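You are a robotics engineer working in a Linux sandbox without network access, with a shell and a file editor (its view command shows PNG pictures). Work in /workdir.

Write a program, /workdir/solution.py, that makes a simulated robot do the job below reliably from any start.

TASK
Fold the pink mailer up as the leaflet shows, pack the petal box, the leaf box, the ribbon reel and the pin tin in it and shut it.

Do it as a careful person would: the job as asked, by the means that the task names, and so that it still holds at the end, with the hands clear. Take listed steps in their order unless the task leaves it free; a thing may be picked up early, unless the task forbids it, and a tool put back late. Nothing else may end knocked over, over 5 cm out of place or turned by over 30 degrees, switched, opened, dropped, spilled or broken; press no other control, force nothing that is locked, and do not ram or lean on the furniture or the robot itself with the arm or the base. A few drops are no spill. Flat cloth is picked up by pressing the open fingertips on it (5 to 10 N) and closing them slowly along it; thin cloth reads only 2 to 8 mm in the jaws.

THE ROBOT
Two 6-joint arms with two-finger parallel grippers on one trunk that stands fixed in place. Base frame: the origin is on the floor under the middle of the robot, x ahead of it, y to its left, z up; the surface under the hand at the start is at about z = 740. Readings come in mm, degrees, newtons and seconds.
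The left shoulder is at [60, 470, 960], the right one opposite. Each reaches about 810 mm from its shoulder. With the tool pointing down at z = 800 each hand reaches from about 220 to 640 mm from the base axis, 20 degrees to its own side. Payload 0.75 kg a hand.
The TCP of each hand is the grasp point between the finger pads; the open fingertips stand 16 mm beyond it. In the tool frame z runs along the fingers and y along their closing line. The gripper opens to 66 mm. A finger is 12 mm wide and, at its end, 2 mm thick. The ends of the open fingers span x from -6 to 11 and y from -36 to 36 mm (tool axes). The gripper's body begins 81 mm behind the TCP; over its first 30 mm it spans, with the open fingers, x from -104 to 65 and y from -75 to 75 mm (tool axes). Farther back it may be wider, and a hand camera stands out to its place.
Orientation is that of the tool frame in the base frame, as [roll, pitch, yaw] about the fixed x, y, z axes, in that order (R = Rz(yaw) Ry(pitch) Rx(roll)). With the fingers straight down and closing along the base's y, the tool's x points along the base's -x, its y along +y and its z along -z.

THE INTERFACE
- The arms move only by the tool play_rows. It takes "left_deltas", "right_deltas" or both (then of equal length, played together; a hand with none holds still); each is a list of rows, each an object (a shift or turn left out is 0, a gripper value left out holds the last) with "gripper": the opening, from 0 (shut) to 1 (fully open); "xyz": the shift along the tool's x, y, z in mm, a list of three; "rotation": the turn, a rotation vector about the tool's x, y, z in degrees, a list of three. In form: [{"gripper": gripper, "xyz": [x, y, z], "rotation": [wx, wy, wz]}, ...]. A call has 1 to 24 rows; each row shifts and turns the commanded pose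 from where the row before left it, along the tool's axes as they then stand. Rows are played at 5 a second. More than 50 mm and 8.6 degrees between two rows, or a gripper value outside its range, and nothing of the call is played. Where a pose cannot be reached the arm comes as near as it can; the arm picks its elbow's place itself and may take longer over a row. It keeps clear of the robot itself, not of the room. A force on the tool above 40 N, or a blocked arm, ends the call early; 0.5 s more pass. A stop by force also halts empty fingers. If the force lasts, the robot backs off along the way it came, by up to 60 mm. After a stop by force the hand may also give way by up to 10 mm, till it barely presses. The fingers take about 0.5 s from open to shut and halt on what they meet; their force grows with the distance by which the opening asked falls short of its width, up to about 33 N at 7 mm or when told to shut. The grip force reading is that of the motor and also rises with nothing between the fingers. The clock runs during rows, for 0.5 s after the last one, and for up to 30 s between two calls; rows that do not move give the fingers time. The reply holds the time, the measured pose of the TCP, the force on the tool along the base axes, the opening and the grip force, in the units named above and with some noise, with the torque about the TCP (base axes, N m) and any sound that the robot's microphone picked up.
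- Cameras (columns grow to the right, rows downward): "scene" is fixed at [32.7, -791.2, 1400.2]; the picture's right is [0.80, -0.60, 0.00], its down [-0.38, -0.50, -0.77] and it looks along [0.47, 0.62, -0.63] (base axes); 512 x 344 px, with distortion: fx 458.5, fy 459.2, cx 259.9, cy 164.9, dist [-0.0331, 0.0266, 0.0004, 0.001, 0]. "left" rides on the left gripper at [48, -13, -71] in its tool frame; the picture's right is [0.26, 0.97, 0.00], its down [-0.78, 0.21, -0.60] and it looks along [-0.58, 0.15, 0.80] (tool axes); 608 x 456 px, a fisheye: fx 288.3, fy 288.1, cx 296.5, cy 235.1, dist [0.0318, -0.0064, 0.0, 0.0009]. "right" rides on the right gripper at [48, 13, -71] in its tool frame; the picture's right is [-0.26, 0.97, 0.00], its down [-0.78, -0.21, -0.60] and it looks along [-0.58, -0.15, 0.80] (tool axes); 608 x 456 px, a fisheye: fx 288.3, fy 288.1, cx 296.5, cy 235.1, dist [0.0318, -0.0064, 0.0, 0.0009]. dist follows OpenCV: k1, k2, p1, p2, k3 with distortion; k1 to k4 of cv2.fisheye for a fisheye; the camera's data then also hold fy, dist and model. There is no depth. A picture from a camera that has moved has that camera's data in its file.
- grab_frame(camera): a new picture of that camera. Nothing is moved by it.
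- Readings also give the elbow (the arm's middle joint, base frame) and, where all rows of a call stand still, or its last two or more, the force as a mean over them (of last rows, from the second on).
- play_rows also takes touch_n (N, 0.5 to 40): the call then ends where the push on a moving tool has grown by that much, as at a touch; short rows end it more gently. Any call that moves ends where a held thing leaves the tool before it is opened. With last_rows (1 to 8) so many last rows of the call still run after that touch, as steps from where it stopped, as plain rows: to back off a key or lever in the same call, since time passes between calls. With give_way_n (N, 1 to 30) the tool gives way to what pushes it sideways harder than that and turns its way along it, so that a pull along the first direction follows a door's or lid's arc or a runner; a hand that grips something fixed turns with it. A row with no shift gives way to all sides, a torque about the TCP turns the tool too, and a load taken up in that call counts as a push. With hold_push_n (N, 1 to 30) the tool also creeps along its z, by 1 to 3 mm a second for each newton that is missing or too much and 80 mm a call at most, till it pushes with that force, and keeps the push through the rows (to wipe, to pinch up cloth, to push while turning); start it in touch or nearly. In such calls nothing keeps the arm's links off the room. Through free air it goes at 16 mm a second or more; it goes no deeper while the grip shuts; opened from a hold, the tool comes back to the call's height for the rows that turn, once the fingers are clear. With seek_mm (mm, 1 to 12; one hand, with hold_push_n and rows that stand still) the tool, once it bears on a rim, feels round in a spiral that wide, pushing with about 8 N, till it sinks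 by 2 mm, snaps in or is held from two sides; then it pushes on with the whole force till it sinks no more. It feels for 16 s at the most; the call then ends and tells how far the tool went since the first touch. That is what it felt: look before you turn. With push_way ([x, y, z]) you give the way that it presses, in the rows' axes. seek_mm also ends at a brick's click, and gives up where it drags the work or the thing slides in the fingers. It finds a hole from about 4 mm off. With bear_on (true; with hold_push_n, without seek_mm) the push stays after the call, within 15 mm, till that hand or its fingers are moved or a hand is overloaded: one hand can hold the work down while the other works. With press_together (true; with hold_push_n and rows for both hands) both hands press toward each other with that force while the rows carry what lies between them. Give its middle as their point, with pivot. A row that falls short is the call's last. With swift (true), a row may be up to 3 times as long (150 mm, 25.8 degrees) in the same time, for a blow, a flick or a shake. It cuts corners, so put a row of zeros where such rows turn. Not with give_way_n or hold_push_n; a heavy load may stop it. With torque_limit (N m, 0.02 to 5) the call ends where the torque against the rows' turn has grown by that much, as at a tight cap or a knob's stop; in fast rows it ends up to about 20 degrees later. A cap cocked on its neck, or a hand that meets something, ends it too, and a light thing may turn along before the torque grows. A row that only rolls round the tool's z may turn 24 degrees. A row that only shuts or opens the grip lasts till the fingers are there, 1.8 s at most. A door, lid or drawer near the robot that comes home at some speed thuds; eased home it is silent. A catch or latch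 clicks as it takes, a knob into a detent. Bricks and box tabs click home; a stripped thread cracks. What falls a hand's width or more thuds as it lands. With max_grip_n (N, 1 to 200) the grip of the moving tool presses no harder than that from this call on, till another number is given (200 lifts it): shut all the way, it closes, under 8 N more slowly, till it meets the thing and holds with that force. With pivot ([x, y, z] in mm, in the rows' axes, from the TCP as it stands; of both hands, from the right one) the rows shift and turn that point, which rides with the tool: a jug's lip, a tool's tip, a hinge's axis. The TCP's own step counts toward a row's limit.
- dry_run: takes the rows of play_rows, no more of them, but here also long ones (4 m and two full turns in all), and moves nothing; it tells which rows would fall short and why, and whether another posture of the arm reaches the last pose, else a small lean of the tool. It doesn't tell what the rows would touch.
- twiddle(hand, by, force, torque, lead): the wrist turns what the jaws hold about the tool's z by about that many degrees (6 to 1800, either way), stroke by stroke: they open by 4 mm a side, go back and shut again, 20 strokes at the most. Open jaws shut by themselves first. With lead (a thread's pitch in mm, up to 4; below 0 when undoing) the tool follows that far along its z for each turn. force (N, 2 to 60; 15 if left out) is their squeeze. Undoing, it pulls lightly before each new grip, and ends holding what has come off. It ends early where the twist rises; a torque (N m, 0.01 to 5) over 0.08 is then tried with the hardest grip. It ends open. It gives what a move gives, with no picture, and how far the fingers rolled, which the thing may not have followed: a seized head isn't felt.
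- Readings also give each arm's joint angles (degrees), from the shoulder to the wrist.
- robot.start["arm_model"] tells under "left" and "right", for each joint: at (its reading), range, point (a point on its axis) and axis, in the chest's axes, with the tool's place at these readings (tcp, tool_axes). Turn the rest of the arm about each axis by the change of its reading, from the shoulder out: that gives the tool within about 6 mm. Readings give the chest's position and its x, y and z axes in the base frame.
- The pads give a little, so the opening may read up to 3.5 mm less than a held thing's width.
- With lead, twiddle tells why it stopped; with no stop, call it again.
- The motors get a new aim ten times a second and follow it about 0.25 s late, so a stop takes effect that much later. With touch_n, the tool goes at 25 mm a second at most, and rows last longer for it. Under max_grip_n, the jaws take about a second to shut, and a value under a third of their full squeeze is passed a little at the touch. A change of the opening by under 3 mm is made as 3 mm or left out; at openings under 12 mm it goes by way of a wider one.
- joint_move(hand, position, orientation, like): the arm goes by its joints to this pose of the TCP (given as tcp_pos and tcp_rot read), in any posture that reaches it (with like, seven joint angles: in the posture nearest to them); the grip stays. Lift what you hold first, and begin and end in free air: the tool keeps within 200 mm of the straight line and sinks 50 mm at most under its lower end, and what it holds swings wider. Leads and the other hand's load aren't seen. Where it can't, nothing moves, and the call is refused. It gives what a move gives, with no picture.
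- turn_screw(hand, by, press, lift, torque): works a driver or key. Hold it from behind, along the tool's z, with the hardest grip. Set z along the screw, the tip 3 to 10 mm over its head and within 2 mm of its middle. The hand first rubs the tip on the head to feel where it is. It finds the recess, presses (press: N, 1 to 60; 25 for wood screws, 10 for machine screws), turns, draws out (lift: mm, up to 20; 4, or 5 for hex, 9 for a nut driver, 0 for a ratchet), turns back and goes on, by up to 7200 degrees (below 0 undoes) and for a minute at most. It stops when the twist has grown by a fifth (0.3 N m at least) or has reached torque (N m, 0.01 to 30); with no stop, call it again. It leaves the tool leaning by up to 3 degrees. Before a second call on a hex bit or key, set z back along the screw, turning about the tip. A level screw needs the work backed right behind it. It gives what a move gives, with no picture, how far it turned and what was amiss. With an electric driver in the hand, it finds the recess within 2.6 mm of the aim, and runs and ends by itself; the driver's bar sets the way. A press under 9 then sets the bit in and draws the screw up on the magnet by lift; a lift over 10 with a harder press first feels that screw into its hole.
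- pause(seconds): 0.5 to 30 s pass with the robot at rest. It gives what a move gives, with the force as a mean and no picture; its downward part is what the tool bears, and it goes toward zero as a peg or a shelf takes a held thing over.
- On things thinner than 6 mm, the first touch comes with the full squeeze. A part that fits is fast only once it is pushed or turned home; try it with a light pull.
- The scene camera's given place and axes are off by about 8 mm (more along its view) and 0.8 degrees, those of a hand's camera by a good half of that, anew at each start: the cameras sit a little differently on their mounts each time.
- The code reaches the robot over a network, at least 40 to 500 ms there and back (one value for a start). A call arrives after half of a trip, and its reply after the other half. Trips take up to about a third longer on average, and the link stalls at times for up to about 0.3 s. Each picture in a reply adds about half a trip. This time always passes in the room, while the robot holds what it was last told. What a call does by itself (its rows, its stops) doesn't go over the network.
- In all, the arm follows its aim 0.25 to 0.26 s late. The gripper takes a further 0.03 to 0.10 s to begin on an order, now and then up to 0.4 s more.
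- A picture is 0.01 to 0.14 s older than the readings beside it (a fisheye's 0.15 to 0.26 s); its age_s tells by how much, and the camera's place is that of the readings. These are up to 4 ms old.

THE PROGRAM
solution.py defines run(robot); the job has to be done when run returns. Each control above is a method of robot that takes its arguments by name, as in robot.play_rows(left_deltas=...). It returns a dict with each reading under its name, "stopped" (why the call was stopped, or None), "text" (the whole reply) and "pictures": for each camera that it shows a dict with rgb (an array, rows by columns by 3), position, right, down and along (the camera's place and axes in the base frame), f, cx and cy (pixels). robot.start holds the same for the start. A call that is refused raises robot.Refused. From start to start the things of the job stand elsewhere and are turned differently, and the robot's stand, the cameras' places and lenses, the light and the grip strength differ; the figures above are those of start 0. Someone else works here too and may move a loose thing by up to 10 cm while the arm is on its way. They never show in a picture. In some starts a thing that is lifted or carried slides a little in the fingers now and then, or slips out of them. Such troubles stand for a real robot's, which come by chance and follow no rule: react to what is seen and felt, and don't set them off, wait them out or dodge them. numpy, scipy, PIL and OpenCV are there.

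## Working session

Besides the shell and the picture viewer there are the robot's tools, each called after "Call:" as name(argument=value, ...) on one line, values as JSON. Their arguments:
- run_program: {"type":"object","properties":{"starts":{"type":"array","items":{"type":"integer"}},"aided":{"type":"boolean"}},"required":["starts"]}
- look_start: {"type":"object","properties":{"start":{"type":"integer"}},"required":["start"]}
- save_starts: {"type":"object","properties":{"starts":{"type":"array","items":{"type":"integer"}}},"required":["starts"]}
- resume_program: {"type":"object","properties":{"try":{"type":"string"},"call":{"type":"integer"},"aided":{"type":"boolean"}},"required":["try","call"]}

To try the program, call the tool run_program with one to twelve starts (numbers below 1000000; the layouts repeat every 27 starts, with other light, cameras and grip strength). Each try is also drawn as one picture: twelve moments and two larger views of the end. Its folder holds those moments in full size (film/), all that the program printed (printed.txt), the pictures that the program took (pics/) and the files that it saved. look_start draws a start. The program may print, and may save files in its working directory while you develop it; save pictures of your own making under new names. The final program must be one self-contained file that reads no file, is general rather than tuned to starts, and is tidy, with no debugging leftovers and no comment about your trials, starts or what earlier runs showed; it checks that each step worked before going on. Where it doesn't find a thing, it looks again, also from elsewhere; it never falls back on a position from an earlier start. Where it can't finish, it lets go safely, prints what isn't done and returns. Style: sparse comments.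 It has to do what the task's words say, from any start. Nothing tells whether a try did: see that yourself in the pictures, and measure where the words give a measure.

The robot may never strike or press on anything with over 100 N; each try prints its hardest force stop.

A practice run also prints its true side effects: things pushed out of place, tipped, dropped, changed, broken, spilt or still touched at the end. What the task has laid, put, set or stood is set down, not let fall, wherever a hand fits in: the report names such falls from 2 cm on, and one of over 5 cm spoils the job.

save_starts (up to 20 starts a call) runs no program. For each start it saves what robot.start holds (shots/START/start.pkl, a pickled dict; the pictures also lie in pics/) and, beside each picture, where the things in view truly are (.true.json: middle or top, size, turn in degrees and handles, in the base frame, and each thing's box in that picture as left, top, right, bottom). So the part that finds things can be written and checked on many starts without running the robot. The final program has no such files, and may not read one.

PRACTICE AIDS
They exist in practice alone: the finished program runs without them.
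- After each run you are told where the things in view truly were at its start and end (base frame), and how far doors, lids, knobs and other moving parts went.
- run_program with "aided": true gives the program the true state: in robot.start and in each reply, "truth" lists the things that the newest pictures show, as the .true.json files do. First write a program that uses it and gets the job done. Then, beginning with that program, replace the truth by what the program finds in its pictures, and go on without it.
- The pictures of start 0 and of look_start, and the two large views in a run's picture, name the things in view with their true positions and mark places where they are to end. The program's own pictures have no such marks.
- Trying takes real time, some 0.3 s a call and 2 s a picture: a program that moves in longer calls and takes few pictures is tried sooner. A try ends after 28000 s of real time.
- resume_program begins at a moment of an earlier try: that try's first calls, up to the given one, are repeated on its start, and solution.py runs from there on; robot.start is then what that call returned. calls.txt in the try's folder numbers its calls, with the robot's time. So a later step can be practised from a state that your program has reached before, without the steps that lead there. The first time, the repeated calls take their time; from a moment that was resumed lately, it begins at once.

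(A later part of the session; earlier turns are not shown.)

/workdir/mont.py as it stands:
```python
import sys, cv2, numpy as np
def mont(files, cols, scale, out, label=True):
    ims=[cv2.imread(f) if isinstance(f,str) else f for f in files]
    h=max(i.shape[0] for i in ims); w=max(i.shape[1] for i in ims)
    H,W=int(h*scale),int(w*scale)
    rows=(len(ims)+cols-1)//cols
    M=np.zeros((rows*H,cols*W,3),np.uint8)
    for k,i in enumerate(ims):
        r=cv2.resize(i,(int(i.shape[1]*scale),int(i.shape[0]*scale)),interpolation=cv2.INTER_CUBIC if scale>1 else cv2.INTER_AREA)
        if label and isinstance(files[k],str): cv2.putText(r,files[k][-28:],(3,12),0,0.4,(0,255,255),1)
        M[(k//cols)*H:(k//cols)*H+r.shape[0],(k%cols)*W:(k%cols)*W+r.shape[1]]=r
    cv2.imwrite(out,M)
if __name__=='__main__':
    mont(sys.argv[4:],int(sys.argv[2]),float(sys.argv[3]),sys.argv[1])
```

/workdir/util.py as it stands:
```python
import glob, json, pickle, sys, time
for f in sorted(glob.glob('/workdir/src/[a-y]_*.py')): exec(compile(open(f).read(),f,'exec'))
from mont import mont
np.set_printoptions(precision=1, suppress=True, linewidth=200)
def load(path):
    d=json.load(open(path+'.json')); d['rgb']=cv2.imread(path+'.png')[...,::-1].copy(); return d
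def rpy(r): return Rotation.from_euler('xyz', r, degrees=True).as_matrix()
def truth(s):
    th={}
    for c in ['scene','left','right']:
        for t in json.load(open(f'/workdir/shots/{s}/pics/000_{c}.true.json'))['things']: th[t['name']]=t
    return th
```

```bash
cd /workdir; for f in exp/e1[0-9].py exp/e2[0-9].py; do echo "#### $f"; cat $f; done; ls runs; ls runs/051_start17 runs/050_start17; cat shots/17/pics/*scene*.true.json | head -c 3500
```

```text
#### exp/e10.py
def run(robot):
    body,m=restore(robot); L,R=body.left,body.right; j=adopt(body,m); j.sync()
    j.press(R,m.at(-10,0,3),leaning(m.R@vec(0.7,0.7,0),35,-EX),22); show(body,R,'hold',m)
    first=True
    for tilt,f in ((7,9),(7,13),(12,13)):
        A=Arc(body,L,m,(-30,-54.5,1.4),(0,-1,0),tilt,30,(1,0,0)); print('tilt',tilt,'f',f)
        r=pry2(j,A,53.2,f,(8,16,24,32,40,48),'front',first); first=False
        if r: break
    else: return
    body.move(L,A.pol(48,r+12),speed=40,push=[0,0,0]); A.sh('off')
    A.set(20,30)
    th=now(body,'front')
    for k in (0,1):
        body.move(L,A.pol(max(th-15,10),r+10),A.R); body.move(L,A.pol(max(th-15,10),r-8),A.R)
        for t in (40,55,70,85,97,107):
            body.move(L,A.pol(t,r-8,1.4),speed=30); A.sh(t)
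        body.move(L,A.pol(70,r-8,1.4),speed=40); A.sh('back')
        if k==0: body.picture('scene'); A.h=A.h+EZ*0
        if k==0: body.move(L,A.pol(max(th-15,10),r-8))
    body.move(L,L.target()[0]+EZ*40); A.sh('up')
#### exp/e11.py
def run(robot):
    body,m=restore(robot); L,R=body.left,body.right; j=adopt(body,m); j.sync()
    anchor_pry(j,L,(-35,-54.5,1.4),(0,-1,0),(1,0,0),53.2,'front'); j.sync()
    anchor_pry(j,L,(-148.1,0,1.4),(-1,0,0),(0,-1,0),51.3,'left inner',G=10,w=54); j.park(L); j.sync()
    anchor_pry(j,R,(20,212.7,1.4),(0,1,0),(1,0,0),47.8,'flap',G=14,w=54)
#### exp/e12.py
def run(robot):
    body,m=restore(robot); L,R=body.left,body.right; j=adopt(body,m); j.sync()
    pry(j,R,'flap',(-30,0,30),47.8,27); j.sync(); j.park(R)
    pry(j,L,'front',(-30,),53.2,27); j.sync(); j.park(L); save('p3',body,m)
    j.press(R,m.at(35,40,3),leaning(-EY,40,-EX),12)
    c=best_crease(j,L,'front',(-35,),lambda c:[c.outer_finger(c.at(a,45),b,30) for a,b in ((5,68),(140,92))]); th=m.state['front']; w=30
    E=lambda t:c.at(t,53.2,1.4); f=c.ray(90-22-5.6)
    j.travel(L,*c.outer_finger(E(th)+c.out*15+EZ*35,68,w),grip=w)
    low=E(th)-f*(c.plane(E(th))[1]-0.5)/f[2]; d=norm(E(th)-low)
    body.move(L,*c.outer_finger(low+c.out*10,68,w),free=True); body.settle(L)
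    body.move(L,*c.outer_finger(low,68,w),speed=30,push=-c.out*2); fsh(j,L,c,'in')
    for t in (25,40,55): body.move(L,*c.outer_finger(E(t)-f*d,68,w),speed=40,push=-c.ray(t-50)*3); fsh(j,L,c,t)
    last=55
    for top,wait in ((75,0),(100,0),(100,20),(100,60),(115,0),(130,0),(140,0)):
        psi=lambda t:np.clip(t-25,68,92)
        body.play({L:L.line([c.outer_finger(c.at(t,43,1.4),psi(t),w) for t in np.linspace(last,top,5)[1:]],50,push=c.ray(top+90)*3)},rest=wait+1); fsh(j,L,c,'top %d'%top)
        last=now(body,'front')-45
        body.play({L:L.line([c.outer_finger(c.at(t,43,1.4),psi(t),w) for t in np.linspace(top,last,5)[1:]],50,push=[0,0,0])},rest=1); fsh(j,L,c,'  back')
#### exp/e13.py
def run(robot):
    body,m=restore(robot); L,R=body.left,body.right; j=adopt(body,m); j.sync(); L.lever=R.lever=0
    for k in range(3):
        drag(j,(-110,-80),(110,80),(360,50,-165),8); j.sync(); print(tline(body))
        if abs(m.state['yaw']+165)<4: break
    j.park(L); j.park(R); body.picture('scene'); body.play({L:L.stay(1)}); j.sync(); print(tline(body)); save('p2',body,m)
#### exp/e14.py
def trial(j,a,name,along,r,G,bias,N=15,top=16):
    body=j.body; c=best_crease(j,a,name,(along,),lambda c:pry_poses(c,r,20)); p,R=pry_poses(c,r,20)[0]
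    if norm(a.pose()[0]-p)>60: j.travel(a,p+EZ*45,R,OPEN)
    body.move(a,p+EZ*6,R,free=True); body.settle(a)
    side=np.sign(R[:,1]@c.out); w=r+5.5
    body.move(a,p-EZ*2,speed=20,push=-3*EZ)
    body.play({a:[s for g in np.linspace(OPEN,w,3)[1:] for s in a.stay(1,grip=g)]},rest=1)
    a.lever=-side*20; body.play({a:a.stay(3,push=-N*EZ-c.out*bias)})
    body.play({a:a.stay(6,grip=w-12)},max_grip_n=G)
    w=a.width; anchor=a.target()[0]-c.ray(-3)*w/2; a.lever=-side*w/2; out=[]; z0=None
    for k in [87]+list(range(93,91+top,2)):
        body.play({a:[(a.joints_for(anchor+c.ray(k-90)*w/2,c.tool(k),a.aim),a.grip,a.push)]},rest=1)
        p,R=a.pose(); psi=heading(c.plane(c.origin-R[:,2])); o=c.ray(psi-90)*a.width/2; t=c.plane(p+o); th=now(body,name)
        if z0 is None: z0=t[1]
        out.append('%.1f:%.1f/%.1f/%.0f/%.1f'%(th,t[1]-z0-r*sin(th),a.width,body.reply[a.hand+'_grasp_force'],(p+o-c.origin)@c.axis))
        if k>90 and th<1.5 or th>17: break
    print('G',G,'b',bias,' '.join(out))
    body.play({a:a.stay(3,grip=OPEN)},max_grip_n=200)
    body.play({a:a.stay(2,push=np.zeros(3))}); a.lever=0
    body.move(a,a.target()[0]+EZ*15); j.sync()
def run(robot):
    body,m=restore(robot); L,R=body.left,body.right; j=adopt(body,m); j.sync()
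    for G,b in ((3,0),(5,0),(7,0),(10,0),(14,0),(10,5),(14,5),(20,6)): trial(j,L,'front',-30,53.2,G,b)
#### exp/e15.py
def run(robot):
    body,m=restore(robot); L,R=body.left,body.right; j=adopt(body,m); j.sync()
    j.press(L,m.at(0,-5,3),leaning(-m.R[:,1],45,m.R[:,1]),16)
    k=best_crease(j,R,'flap',(0,),lambda c:[c.outer_finger(c.at(a,45),b,30) for a,b in ((5,60),(90,100))]); th=m.state['flap']; w=30
    c=Crease(m,'back',0); c.camera=k.camera
    E=k.at(th,47.8,1.4); f=k.ray(60-5.6)
    j.travel(R,*k.outer_finger(E+c.out*15+EZ*35,60,w),grip=w)
    low=E-f*(k.plane(E)[1]-0.5)/f[2]
    body.move(R,*k.outer_finger(low+c.out*10,60,w),free=True); body.settle(R)
    body.move(R,*k.outer_finger(low-c.out*2,60,w),speed=30); fsh(j,R,c,'in')
    for t,r,psi in ((6,196,52),(12,190,42),(18,175,36),(21,150,33),(22,122,32)):
        body.move(R,*c.outer_finger(c.at(t,r,1.4),psi,w),speed=50); fsh(j,R,c,t)
    body.play({R:R.line([(c.at(24,122),c.tool(30))],30,grip=0)},rest=3); fsh(j,R,c,'pinch')
    for t in (45,65,85,105):
        body.play({R:R.line([(c.at(a,122),c.tool(a-6)) for a in (t-10,t)],50,push=c.ray(t)*3+c.ray(t+90)*t*0.025)},rest=2); fsh(j,R,c,t)
    for psi in (85,70):
        body.play({R:R.line([(c.at(105,122),c.tool(psi))],50)},rest=6); fsh(j,R,c,'psi')
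    body.play({R:R.line([(c.at(a,122),c.tool(min(a,70))) for a in (85,70,60)],50,push=[0,0,0])},rest=2); fsh(j,R,c,'back')
    body.play({R:R.stay(3,grip=60)}); body.move(R,c.at(60,230)); fsh(j,R,c,'out')
    body.picture('scene'); body.play({R:R.stay(1)}); j.sync(); print(tline(body)); save('p4',body,m)
#### exp/e16.py
def run(robot):
    body,m=restore(robot); L,R=body.left,body.right; j=adopt(body,m); j.sync()
    j.press(L,m.at(0,-5,3),leaning(-m.R[:,1],45,m.R[:,1]),16)
    k=best_crease(j,R,'flap',(0,),lambda c:[c.outer_finger(c.at(a,45),b,30) for a,b in ((5,60),(90,100))]); th=m.state['flap']; w=30
    c=Crease(m,'back',0); c.camera=k.camera
    E=k.at(th,47.8,1.4); f=k.ray(60-5.6)
    j.travel(R,*k.outer_finger(E+c.out*15+EZ*35,60,w),grip=w)
    low=E-f*(k.plane(E)[1]-0.5)/f[2]
    body.move(R,*k.outer_finger(low+c.out*10,60,w),free=True); body.settle(R)
    body.move(R,*k.outer_finger(low-c.out*2,60,w),speed=30)
    body.play({R:R.line([c.outer_finger(c.at(t,r,1.4),psi,w) for t,r,psi in ((6,196,52),(12,190,42),(18,175,36),(21,150,33),(22,122,32))],50)})
    body.play({R:R.line([(c.at(24,122),c.tool(30))],30,grip=0)},rest=3); fsh(j,R,c,'pinch')
    body.play({R:R.line([(c.at(a,122),c.tool(a-6)) for a in (35,45,55,65,75)],50,push=c.ray(75)*3+c.ray(165)*2)},rest=2); fsh(j,R,c,75)
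    save('p3b',body,m)
    for t,psi in ((85,70),(95,70),(105,70),(115,70),(125,70),(135,70)):
        p=c.at(t,53)+c.ray(psi)*69
        body.play({R:R.line([(p,c.tool(psi))],30,push=c.ray(t+90)*5)},rest=3); fsh(j,R,c,t)
        if now(body,'back')<t-18: break
    t=now(body,'back')-45
    body.play({R:R.line([(c.at(t,53)+c.ray(t-3)*69,c.tool(t-3))],50,push=[0,0,0])},rest=2); fsh(j,R,c,'back')
    body.play({R:R.stay(3,grip=60)}); body.move(R,R.target()[0]+c.ray(t-3)*100); fsh(j,R,c,'out')
#### exp/e17.py
def run(robot):
    body,m=restore(robot); L,R=body.left,body.right; j=adopt(body,m); j.sync()
    c=Crease(m,'back',0); c.camera=c.axis*np.sign(c.axis@R.pose()[1][:,0])
    last=75
    P=lambda t,psi:(c.at(t,53)+c.ray(psi)*69,c.tool(psi))
    for top,wait in ((120,0),(120,5),(120,25),(135,0),(150,0),(150,10),(160,0)):
        body.play({R:R.line([P(t,min(t,72)) for t in np.linspace(last,top,7)[1:]],50,push=c.ray(top+90)*5)},rest=2)
        if wait: body.take(body.robot.pause(seconds=wait))
        fsh(j,R,c,'top %d %d'%(top,wait))
        last=now(body,'back')*0.56
        body.play({R:R.line([P(t,min(t,72)) for t in np.linspace(top,last,7)[1:]]+[P(last,min(last,84))],50,push=[0,0,0])},rest=1)
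        body.play({R:R.stay(3,grip=66)}); body.picture('scene'); fsh(j,R,c,'   rest')
        body.play({R:R.stay(3,grip=0)})
    body.play({R:R.stay(3,grip=66)}); body.move(R,R.target()[0]+c.ray(75)*100); fsh(j,R,c,'out')
    body.take(body.robot.pause(seconds=30)); body.play({R:R.stay(1)}); fsh(j,R,c,'later')
    save('p4',body,m)
#### exp/e18.py
def look(j):
    j.body.picture('scene'); j.sync(); print('   look',tline(j.body))
def run(robot):
    body,m=restore(robot); L,R=body.left,body.right; j=adopt(body,m); j.sync()
    sweep_front(j,L,R); j.sync(); j.park(R); look(j)
    lift_lid(j,R,L); j.sync(); m.state.update(lid=-45); j.park(R); look(j); save('p5',body,m)
    carry_box(j,L,(380,0,-90)); look(j); save('p6',body,m)
#### exp/e19.py
def run(robot):
    body,m=restore(robot); L,R=body.left,body.right; j=adopt(body,m); j.sync(); m.state['right back ear']=-30
    fold_ear(j,R,'back'); j.sync(); fold_ear(j,R,'front',10); j.sync(); j.park(R); look(j); save('p7',body,m)
#### exp/e20.py
def run(robot):
    body,m=restore(robot); L,R=body.left,body.right; j=adopt(body,m); j.sync()
    c=Crease(m,'back',82); b=m.state['back']; Rt=frame(-EZ,x=m.R[:,1])
    P=lambda t:c.at(t,28,-32)
    j.travel(R,P(b)+EZ*50,Rt,30); body.move(R,P(b)+EZ*20,free=True); body.settle(R); body.move(R,P(b),speed=40)
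    for t in (84,93,80,93):
        body.play({R:R.stay(3,grip=0)})
        body.move(R,P(t),speed=20,push=c.ray(t+140)*2,rest=3); msh(j,R,t)
        body.play({R:R.stay(3,grip=25,push=[0,0,0])}); msh(j,R,'  free'); body.move(R,P(now(body,'back')))
    body.move(R,R.target()[0]+EZ*60); j.sync()
    roll_side(j,R,L); j.sync(); look(j); save('p8',body,m)
#### exp/e21.py
def run(robot):
    body,m=restore(robot); L,R=body.left,body.right; j=adopt(body,m); j.sync()
    roll_side(j,R,L); j.sync(); look(j); save('p8',body,m)
#### exp/e22.py
def run(robot):
    body,m=restore(robot); L,R=body.left,body.right; j=adopt(body,m); j.sync(); MUTE.update(('Lfe','Lbe','L','T'))
    trim_back(j,R); j.sync()
    c,go,O=roll_side(j,R,L); save('p7b',body,m)
    body.play({R:R.stay(5,grip=0)},max_grip_n=12); fsh(j,R,c,'shut')
    for f in (12,18): body.play({R:R.stay(5,push=-f*EZ)}); fsh(j,R,c,f)
    body.play({R:R.stay(3,push=[0,0,0])}); body.play({R:R.stay(3,grip=30)},max_grip_n=200); fsh(j,R,c,'open')
    body.move(R,R.target()[0]+EZ*70); fsh(j,R,c,'up'); j.sync(); save('p8',body,m)
#### exp/e23.py
def run(robot):
    body,m=restore(robot); L,R=body.left,body.right; j=adopt(body,m); j.sync(); MUTE.update(('Lfe','Lbe','L','T'))
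    trim_back(j,R); j.sync(); get_under(j,R,L); j.sync()
    c,go,I,O=roller(j,R)
    go([(I(92*cos(t),92*sin(t),48,0),0) for t in (25,40,55,70)],0,(-1,1))
    go([(I(12,89,48,0),0),(I(-8,86,48,20),20)],'up',(-2,0)); save('p7a',body,m)
    go([(O(3,42,48,48),48)],'fork',(-2,-1))
    go([(O(3,42,p,w),w) for p,w in ((60,48),(75,48))],'75',(-1,-2))
    go([(O(3,40,90,48),48)],'90',(0,-2))
    go([(O(2,22,90,34),34)],'down',(0,-2))
    go([(O(2,20,90,26),26)],'26',(0,-1))
    go([(O(1.4,20,90,18),18)],'18',(0,0))
    go([(O(1.4,20,90,11),11)],'11',(0,0)); save('p7b',body,m)
    body.play({R:R.stay(5,grip=0)}); fsh(j,R,c,'shut')
    body.play({R:R.stay(5,grip=0)},max_grip_n=10); fsh(j,R,c,'light')
    for f in (18,): body.play({R:R.stay(5,push=-f*EZ)}); fsh(j,R,c,f)
    body.play({R:R.stay(3,push=[0,0,0])}); body.play({R:R.stay(3,grip=22)},max_grip_n=200); fsh(j,R,c,'open')
#### exp/e24.py
def run(robot):
    body,m=restore(robot); L,R=body.left,body.right; j=adopt(body,m); j.sync(); MUTE.update(('Lfe','Lbe','L','T','F','B','Rfe','Rbe'))
    c,go,I,O=roller(j,R)
    print('apart',[min(gaps(O(1.4,20,p,12),12,hand_points(L.pose(),2))) for p in (90,100,110,115)])
    body.play({R:R.stay(5,grip=0,push=-5*EZ)}); fsh(j,R,c,'shut')
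    p0=R.target()[0]
    for t in (95,100,105,110,115):
        body.move(R,p0-EZ*(t-90)*0.06,c.tool(t),speed=30,rest=2); fsh(j,R,c,t)
    body.move(R,p0,c.tool(90),speed=30,rest=2); fsh(j,R,c,'back')
    body.play({R:R.stay(3,push=[0,0,0])}); body.play({R:R.stay(3,grip=22)},max_grip_n=200); fsh(j,R,c,'open')
    body.move(R,R.target()[0]+EZ*70); fsh(j,R,c,'up'); j.sync(); save('p8',body,m)
#### exp/e25.py
def run(robot):
    body,m=restore(robot); L,R=body.left,body.right; j=adopt(body,m); j.sync(); MUTE.update(('L','T','Rfe','Rbe','Rw'))
    j.press(R,m.at(84,0,56),leaning(m.R[:,0],10,-m.R[:,1]),17); msh(j,R,'top pressed'); j.withdraw(R,EZ*40)
    hold_side(j,R); let_go(j,L); j.sync(); MUTE.update(('Ro','Rt','Ri'))
    fold_ear(j,L,'back'); j.sync(); fold_ear(j,L,'front'); j.sync(); j.park(L); look(j); save('p9',body,m)
    if m.state['back']<84: trim_back(j,L); j.sync()
    get_under(j,L,R); j.sync(); MUTE.update(('Lfe','Lbe')); roll(j,L)
    let_go(j,L); j.park(L); let_go(j,R); j.park(R); MUTE.clear(); look(j); save('p10',body,m)
#### exp/e26.py
def run(robot):
    body,m=restore(robot); L,R=body.left,body.right; j=adopt(body,m); j.sync(); MUTE.update(('L','T','Rfe','Rbe','Rw','Ro','Rt','Ri'))
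    L.adrift=R.adrift=True; L.droop=Droop()
    get_under(j,L,R); j.sync(); MUTE.update(('Lfe','Lbe')); roll(j,L)
    let_go(j,L); j.press(L,m.at(-85,0,56),leaning(-m.R[:,0],10,-m.R[:,1]),17); msh(j,L,'top pressed'); j.withdraw(L,EZ*40)
    j.park(L); let_go(j,R); j.park(R); MUTE.clear(); look(j); save('p10',body,m)
#### exp/e27.py
def run(robot):
    body,m=restore(robot); L,R=body.left,body.right; j=adopt(body,m); j.sync(); MUTE.update(('Rfe','Rbe','Ro','Rt','Ri','Lfe','Lbe','Lo','Lt','Li','F'))
    T=body.robot.truth; w=T['right lid wing']['centre']; print(m.state['lid'],m.state['back'],m.state['flap'],w, m.frames()['right wing'][0]@vec(99.2,157.6,0)+m.frames()['right wing'][1])
    take_lid(j,L); body.picture('scene'); j.sync(); print(tline(body)); save('q1',body,m)
    Rl=m.frames()['lid'][0]
    fork(j,R,'flap',10,35,36,Rl[:,0],1); body.play({R:R.stay(4,grip=OPEN)}); body.move(R,R.target()[0]+Rl[:,1]*45+Rl[:,0]*20); msh(j,R,'off'); j.sync()
    fork(j,R,'right wing',107.3+62,-18,32,Rl[:,1],0); body.play({R:R.stay(3,push=-6*EZ)}); j.sync(); save('q2',body,m)
    let_go(j,L,40,90); body.picture('scene'); j.sync(); Rl=m.frames()['lid'][0]
    fork(j,L,'left wing',107.3+62,18,32,Rl[:,1],0); let_go(j,L,66,70); msh(j,L,'off'); j.park(L); look(j); save('q3',body,m)
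#### exp/e28.py
def run(robot):
    body,m=restore(robot); L,R=body.left,body.right; j=adopt(body,m); j.sync(); MUTE.update(('Rfe','Rbe','Ro','Rt','Ri','Lfe','Lbe','Lo','Lt','Li'))
    let_go(j,L,40,90); body.picture('scene'); j.sync(); Rl=m.frames()['lid'][0]
    c=fork(j,L,'left wing',107.3+62,18,32,Rl[:,1],1); unfork(j,L,c.up); msh(j,L,'off'); j.park(L); j.sync()
    c=Crease(m,'lid',0); p0,R0=R.target(); l0=m.state['lid']
    G=lambda t:(c.origin+rot(c.axis*(t-l0))@(p0-c.origin),rot(c.axis*(t-l0))@R0)
    body.play({R:R.line([G(t) for t in (20,30,40,50)],30)},rest=3); msh(j,R,'50')
    body.play({R:R.line([G(t) for t in (40,25)],30)},rest=1); msh(j,R,'25')
    unfork(j,R,c.ray(115)); msh(j,R,'off'); j.park(R); look(j); save('q4',body,m)
    push_lid(j,R); j.park(R); look(j); save('q5',body,m)
#### exp/e29.py
def run(robot):
    body,m=restore(robot); L,R=body.left,body.right; j=adopt(body,m); j.sync(); MUTE.update(('Rfe','Rbe','Ro','Rt','Ri','Lfe','Lbe','Lo','Lt','Li'))
    shut_lid(j,R); j.park(R); look(j); save('q5',body,m)
003_start15
004_start15
004_start17
005_start17
006_start17
007_start17
008_start17
009_start17
010_start17
011_start17
012_start17
013_start17
014_start17
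015_start17
016_start17
017_start17
018_start17
019_start17
020_start17
021_start17
022_start17
023_start17
024_start17
025_start17
026_start17
027_start17
028_start17
029_start17
030_start17
031_start17
032_start17
033_start17
034_start17
035_start17
036_start17
037_start17
038_start17
039_start17
040_start17
041_start17
042_start17
043_start17
044_start17
045_start17
046_start17
047_start17
048_start17
049_start17
050_start17
051_start17
runs/050_start17:
calls.txt
film
film.png
pics
printed.txt
solution.py

runs/051_start17:
calls.txt
film
film.png
pics
printed.txt
solution.py
views.pkl
{"time_s": 0.0, "things": [{"name": "pink mailer", "centre": [313.0, 48.0, 741.0], "size": [176.0, 109.0, 3.0], "yaw": -88.0, "tilt": 0, "foot_top_z": [740.0, 743.0], "box": [273, 180, 339, 238]}, {"name": "petal box", "centre": [377.0, 341.0, 749.0], "size": [70.0, 48.0, 18.0], "yaw": -130.0, "tilt": 0, "foot_top_z": [740.0, 758.0], "box": [205, 271, 250, 309]}, {"name": "pink mailer inside", "top": [317.0, 48.0, 743.0], "size": [132.0, 82.0], "yaw": -88.0}, {"name": "leaf box", "centre": [284.0, -254.0, 748.0], "size": [66.0, 36.0, 17.0], "yaw": -111.0, "tilt": 0, "foot_top_z": [740.0, 757.0], "box": [338, 135, 362, 153]}, {"name": "ribbon reel", "centre": [543.0, 245.0, 749.0], "size": [50.0, 50.0, 18.0], "yaw": -92.0, "tilt": 0, "foot_top_z": [740.0, 758.0], "box": [168, 220, 192, 242]}, {"name": "pin tin", "centre": [466.0, -199.0, 748.0], "size": [43.0, 43.0, 17.0], "yaw": -123.0, "tilt": 0, "foot_top_z": [740.0, 757.0], "box": [277, 135, 292, 146]}, {"name": "pink mailer left inner wall", "centre": [307.0, 222.0, 741.0], "handles": [[307.0, 241.0, 741.0]], "moves": "turns", "axis": [1.0, 0.03, 0.0], "pivot": [308.0, 196.0, 741.0], "now": 0.0, "shut_open": [90.0, 0.0], "box": [258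, 243, 313, 275]}, {"name": "pink mailer left wall top", "centre": [308.0, 193.0, 741.0], "moves": "turns", "axis": [1.0, 0.03, 0.0], "pivot": [308.0, 190.0, 741.0], "now": 0.0, "shut_open": [90.0, 0.0], "box": [266, 241, 314, 256]}, {"name": "pink mailer left outer wall", "centre": [309.0, 163.0, 741.0], "moves": "turns", "axis": [1.0, 0.03, 0.0], "pivot": [310.0, 137.0, 741.0], "now": -0.0, "shut_open": [90.0, 0.0], "box": [265, 225, 321, 255]}, {"name": "pink mailer left back ear", "centre": [389.0, 160.0, 741.0], "handles": [[384.0, 178.0, 741.0]], "moves": "turns", "axis": [1.0, 0.03, 0.0], "pivot": [392.0, 136.0, 741.0], "now": 0.0, "shut_open": [90.0, 0.0], "box": [250, 218, 273, 238]}, {"name": "pink mailer right wall top", "centre": [318.0, -96.0, 741.0], "moves": "turns", "axis": [-1.0, -0.03, 0.0], "pivot": [318.0, -93.0, 741.0], "now": 0.0, "shut_open": [90.0, 0.0], "box": [305, 167, 343, 178]}, {"name": "pink mailer right inner wall", "centre": [319.0, -126.0, 741.0], "handles": [[320.0, -144.0, 741.0]], "moves": "turns", "axis": [-1.0, -0.03, 0.0], "pivot": [318.0, -100.0, 741.0], "now": 0.0, "shut_open": [90.0, 0.0], "box": [305, 158, 346, 176]}, {"name": "pink mailer right front ear", "centre": [237.0, -63.0, 741.0], "handles": [[242.0, -82.0, 741.0]], "moves": "turns", "axis": [-1.0, -0.03, 0.0], "pivot": [234.0, -39.0, 741.0], "now": -0.0, "shut_open": [90.0, 0.0], "box": [341, 179, 361, 195]}, {"name": "pink mailer right outer wall", "centre": [317.0, -67.0, 741.0], "moves": "turns", "axis": [-1.0, -0.03, 0.0], "pivot": [316.0, -40.0, 741.0], "now": -0.0, "shut_open": [90.0, 0.0], "box": [297, 169, 344, 190]}, {"name": "pink mailer left front ear", "centre": [230.0, 154.0, 741.0], "handles": [[233.0, 173.0, 741.0]], "moves": "turns", "axis": [1.0, 0.03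, 0.0], "pivot": [229.0, 130.0, 741.0], "now": -0.0, "shut_open": [90.0, 0.0], "box": [318, 236, 346, 258]}, {"name": "pink mailer left lid wing", "centre": [471.0, 150.0, 741.0], "handles": [[482.0, 167.0, 741.0]], "moves": "turns", "axis": [1.0, 0.03, 0.0], "pivot": [469.0, 131.0, 741.0], "now": 0.0, "shut_open": [90.0, 0.0], "box": [213, 205, 252, 223]}]}
```

View /workdir/runs/050_start17/film.png

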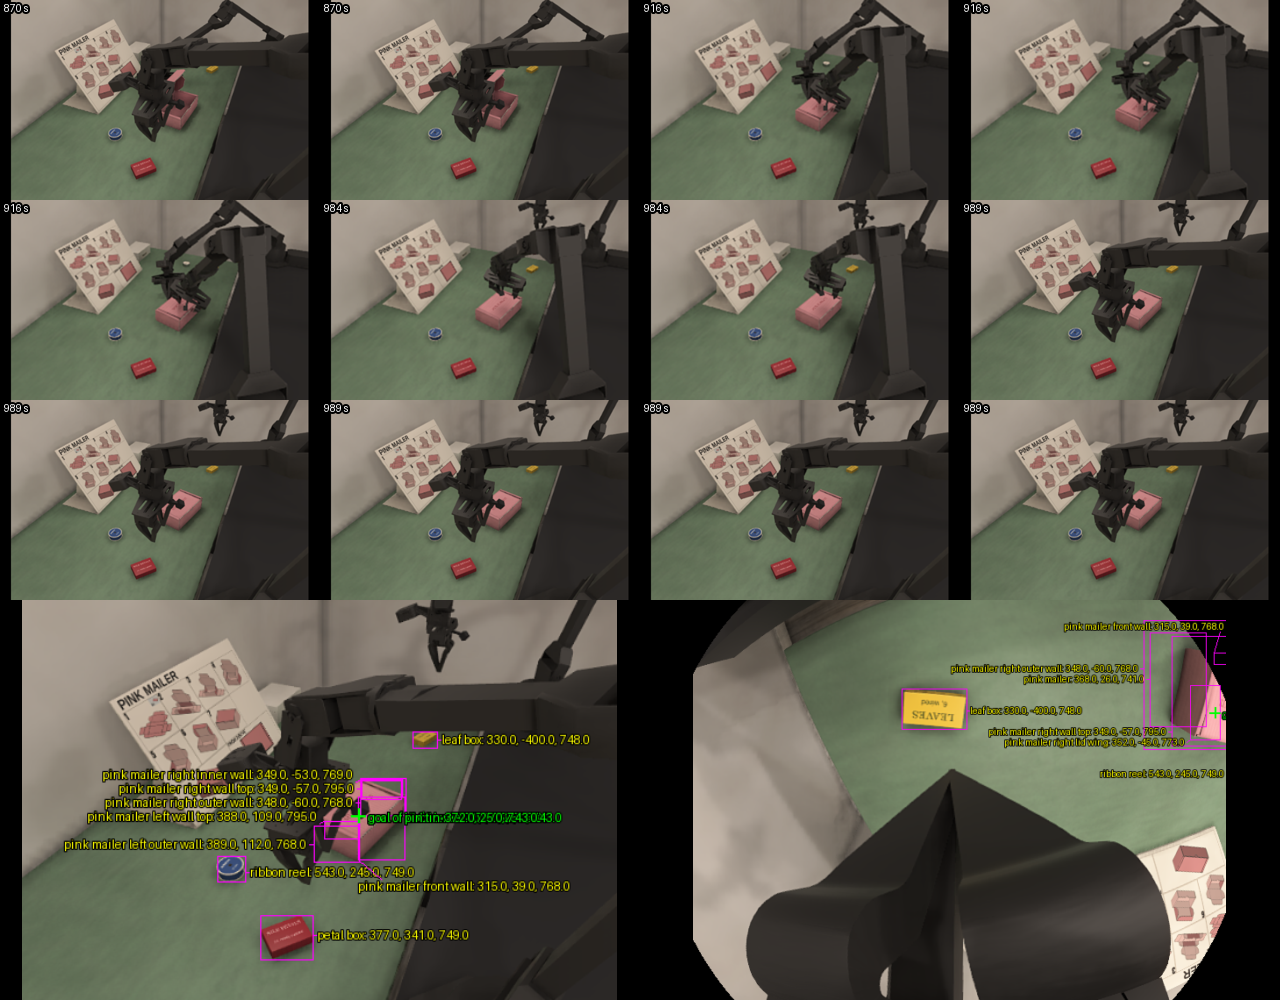

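```bash
cd /workdir; cat runs/050_start17/printed.txt | cut -c1-220; tail -5 runs/050_start17/calls.txt; python3 - <<'E'
from util import *
for s in range(27):
    t=truth(s); m=t['pink mailer']
    print(s,m['centre'][:2],m['yaw'],[(k[:4],[int(x) for x in t[k]['centre'][:2]],int(t[k]['yaw'])) for k in ('petal box','leaf box','ribbon reel','pin tin') if k in t],[k for k in t if not k.startswith('pink') and k not in ('petal box','leaf box','ribbon reel','pin tin')])
E
```

```text
[399] over l [  0.3  32.3 186.4] e [ 0.3 -0.7  0.9] lat [-4.1 -6.2 -1.7] Fz -1 w 43.5 | M373,28,741 -98 t0 F=90.1 B=90.7 L=5.7 T=61.4
[401] 5 61 l [ -0.3  33.1 173. ] e [-0.3  0.1 -0.5] lat [ 1.  -0.1  0.4] Fz 3 w 43.5 | M373,29,741 -98 t0 F=90.1 B=90.7 L=6.6 T=67.6
       R [15.7 57.1 35.7] [ 0.1 -0.  -0.8] [0. 0. 0.]
[402] 20 72 l [  0.9   5.2 153. ] e [0.9 0.9 0. ] lat [3.9 6.5 1.6] Fz 1 w 43.7 | M373,29,741 -98 t0 F=90.1 B=90.7 L=22.1 T=74.1
       R [15.6 57.1 36.1] [ 0.1 -0.  -0.8] [0. 0. 0.]
[405] 32 90 l [  1.4 -14.2 125.8] e [ 1.4 -3.4 -0.2] lat [-0.2 -1.7 -0. ] Fz 1 w 43.8 | M373,29,741 -98 t0 F=90.1 B=90.7 L=37.2 T=85.8
       R [15.4 57.1 36.7] [ 0.2  0.7 -0.8] [0. 0. 0.]
[408] 42 108 l [  0.6 -18.  104.5] e [ 0.6 -3.3 -0.6] lat [ 1.9 -1.7  0.7] Fz -0 w 43.8 | M375,29,741 -101 t0 F=90.1 B=90.7 L=47.4 T=100.7
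       R [15.6 58.2 37.3] [-0.1  1.5 -1.1] [0. 0. 0.]
[411] 50 114 l [  0.3 -19.   95.6] e [0.3 0.5 1.1] lat [1.9 0.4 1. ] Fz -0 w 38.8 | M377,28,741 -102 t0 F=90.1 B=90.8 L=53.5 T=109.9
       R [15.4 60.1 36.9] [-0.1  1.5 -1.1] [-1.2  0.2 -1.2]
[414] 57 114 l [ -0.5 -23.8  85.8] e [-0.5  0.   0.5] lat [2.8 1.1 1.8] Fz -1 w 38.6 | M378,28,741 -103 t0 F=90.1 B=91.0 L=60.6 T=109.1
       R [15.7 59.9 35.5] [ 0.1  1.4 -1.7] [-0.9 -0.4 -1.2]
[417] 63 114 l [  1.3 -27.1  75.6] e [ 1.3 -2.  -0.6] lat [ 2.3 -0.6  0.8] Fz 2 w 40.0 | M376,27,741 -103 t0 F=90.1 B=91.1 L=67.9 T=108.1
       R [16.4 58.6 36.9] [-0.3  1.8 -1.6] [-0.9 -0.4 -1.2]
[420] 67 113 l [  0.4 -27.1  67.9] e [ 0.4 -2.  -2.1] lat [ 3.1 -0.9  1.1] Fz 4 w 43.7 | M377,27,741 -103 t0 F=90.1 B=91.2 L=73.2 T=103.8
       R [15.7 59.9 36.9] [-0.3  2.8 -1.3] [-2.3  0.1 -2.5]
[423] 70 110 l [ -1.9 -26.7  63.2] e [-1.9 -0.9 -2.3] lat [-0.4 -3.1 -1.7] Fz 3 w 47.5 | M377,28,741 -104 t0 F=90.0 B=91.2 L=76.1 T=100.4
       R [15.3 59.8 36.5] [ 0.2  3.2 -0.5] [-2.5 -0.1 -2.9]
rear 62.36847089509584 68.52997348939914
[424] 75 l [ -4.8 -32.1  57. ] e [-4.8  1.8 -2.6] lat [-0.   1.1  0.4] Fz 4 w 60.6 | M370,31,741 -103 t0 F=89.6 B=91.2 L=79.3 T=98.4
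[425] 80 l [ -4.2 -38.2  54.3] e [-4.2 -1.9 -3.5] lat [-1.  -1.6 -0.9] Fz 4 w 60.3 | M366,30,741 -103 t0 F=89.5 B=91.1 L=85.8 T=93.5
[426] 86 l [ -3.7 -38.9  53.7] e [-3.7 -0.6 -2.7] lat [-1.9 -3.4 -1.1] Fz 6 w 60.2 | M366,30,741 -103 t0 F=89.4 B=91.0 L=91.5 T=88.0
[427] 92 l [ -1.7 -37.1  56. ] e [-1.7  1.5  3.5] lat [-1.3 -3.5 -0.5] Fz 11 w 60.1 | M367,28,741 -103 t0 F=89.4 B=91.0 L=91.5 T=88.0
[428] press l [ -2.3 -37.1  55.6] e [-2.3  1.5  3. ] lat [ 3.5 -1.8  1.5] Fz 18 w 59.9 | M367,28,741 -103 t0 F=89.4 B=91.0 L=91.5 T=88.0
[431] up l [  0.  -36.3  59. ] e [ 0.   2.3 -1.5] lat [1.  2.6 0.4] Fz -4 w 60.3 | M368,26,741 -103 t0 F=89.4 B=91.0 L=91.5 T=88.0
[432] up l [ -0.5 -37.8  97.6] e [-0.5  0.8 -3. ] lat [-0.1  1.9 -0.1] Fz -3 w 60.3 | M368,26,741 -103 t0 F=89.4 B=91.0 L=91.5 T=88.0
[435] later l [  0.  -34.6 104. ] e [0.  4.  3.4] lat [-0.1  1.3 -0.1] Fz -1 w 60.3 | M368,26,741 -103 t0 F=89.4 B=91.0 L=91.5 T=88.0
   look M368,26,741 -103 t0 F=89.4 T=88.0 Lo=89.6 Lt=79.8 Li=99.3 Lw=101.9 Rbe=89.5 Ro=89.5 Rt=87.1 Ri=92.1 Rw=103.3
433 948.6 s play_rows
434 953.6 s play_rows
435 984.3 s pause
436 988.9 s play_rows
437 989.1 s grab_frame
0 [405.0, -123.0] -100.0 [('peta', [590, 69], 128), ('leaf', [316, -396], -42), ('ribb', [506, 258], 35), ('pin ', [455, -381], -152)] []
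1 [311.0, 99.0] -90.0 [('peta', [299, 422], -175), ('leaf', [364, -193], -98), ('ribb', [408, 320], -88), ('pin ', [568, -139], 53)] []
2 [317.0, -47.0] -82.0 [('peta', [316, 302], -133), ('leaf', [530, -306], -2), ('ribb', [506, 164], -87), ('pin ', [390, -415], -122)] []
3 [263.0, -42.0] -91.0 [('peta', [358, 287], -114), ('leaf', [390, -350], -153), ('ribb', [308, 387], -100), ('pin ', [467, -262], -42)] []
4 [359.0, -64.0] -59.0 [('peta', [284, 336], -180), ('leaf', [486, -385], -162), ('ribb', [473, 219], 93), ('pin ', [340, -288], 169)] []
5 [351.0, -71.0] -78.0 [('peta', [391, 242], 83), ('leaf', [382, -440], -69), ('ribb', [530, 187], -165), ('pin ', [530, -300], -25)] []
6 [375.0, 146.0] -94.0 [('peta', [492, 360], -52), ('leaf', [373, -172], -88), ('ribb', [671, 315], 136), ('pin ', [545, -89], 61)] []
7 [287.0, -55.0] -89.0 [('peta', [381, 284], -107), ('leaf', [482, -422], -92), ('ribb', [294, 310], 82), ('pin ', [405, -340], -103)] []
8 [327.0, 92.0] -95.0 [('peta', [394, 425], 168), ('leaf', [285, -286], -173), ('ribb', [276, 339], 147), ('pin ', [360, -179], 54)] []
9 [364.0, 74.0] -69.0 [('peta', [534, 311], -70), ('leaf', [593, -108], 71), ('ribb', [369, 388], 148), ('pin ', [274, -136], 51)] []
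10 [356.0, -130.0] -94.0 [('peta', [360, 234], 36), ('leaf', [579, -346], 112), ('ribb', [462, 271], -68), ('pin ', [452, -354], -4)] []
11 [250.0, 33.0] -108.0 [('peta', [353, 422], 105), ('leaf', [375, -253], 103), ('ribb', [383, 248], 76), ('pin ', [270, -223], -157)] []
12 [265.0, 85.0] -102.0 [('peta', [495, 305], 70), ('leaf', [331, -184], 59), ('ribb', [381, 308], 57), ('pin ', [314, -318], -149)] []
13 [370.0, 78.0] -111.0 [('peta', [589, 370], 176), ('leaf', [332, -266], -24), ('ribb', [586, 291], -143), ('pin ', [564, -151], -133)] []
14 [329.0, 92.0] -51.0 [('peta', [572, 404], -160), ('leaf', [523, -335], 54), ('ribb', [318, 305], 166), ('pin ', [398, -225], -138)] []
15 [304.0, -33.0] -86.0 [('peta', [293, 276], -67), ('leaf', [377, -339], -178), ('ribb', [421, 385], 13), ('pin ', [266, -319], 66)] []
16 [370.0, 59.0] -99.0 [('peta', [288, 269], -83), ('leaf', [409, -308], 154), ('ribb', [537, 215], -133), ('pin ', [531, -200], -86)] []
17 [313.0, 48.0] -88.0 [('peta', [377, 341], -130), ('leaf', [284, -254], -111), ('ribb', [543, 245], -92), ('pin ', [466, -199], -123)] []
18 [309.0, 120.0] -111.0 [('peta', [520, 336], 49), ('leaf', [422, -187], -173), ('ribb', [369, 436], -127), ('pin ', [512, -81], 33)] []
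19 [363.0, -73.0] -99.0 [('peta', [522, 129], -27), ('leaf', [300, -395], 107), ('ribb', [355, 196], -174), ('pin ', [520, -291], -179)] []
20 [371.0, -45.0] 39.0 [('peta', [433, 196], -58), ('leaf', [450, -308], 148), ('ribb', [389, 376], 19), ('pin ', [341, -269], 115)] []
21 [318.0, -50.0] -77.0 [('peta', [569, 237], 81), ('leaf', [532, -206], 130), ('ribb', [404, 220], 147), ('pin ', [341, -343], -178)] []
22 [280.0, -1.0] -89.0 [('peta', [430, 217], -42), ('leaf', [433, -229], 59), ('ribb', [445, 336], 74), ('pin ', [529, -285], 10)] []
23 [425.0, -104.0] -122.0 [('peta', [317, 144], -165), ('leaf', [551, -435], -26), ('ribb', [492, 142], -11), ('pin ', [402, -341], 92)] []
24 [279.0, 13.0] -94.0 [('peta', [495, 202], -72), ('leaf', [438, -245], 121), ('ribb', [423, 351], -72), ('pin ', [294, -299], -105)] []
25 [355.0, -49.0] -77.0 [('peta', [517, 253], 12), ('leaf', [348, -378], -53), ('ribb', [485, 168], 130), ('pin ', [292, -270], 102)] []
26 [342.0, 70.0] -76.0 [('peta', [435, 311], -14), ('leaf', [441, -219], 53), ('ribb', [389, 420], -150), ('pin ', [303, -183], 138)] []
```

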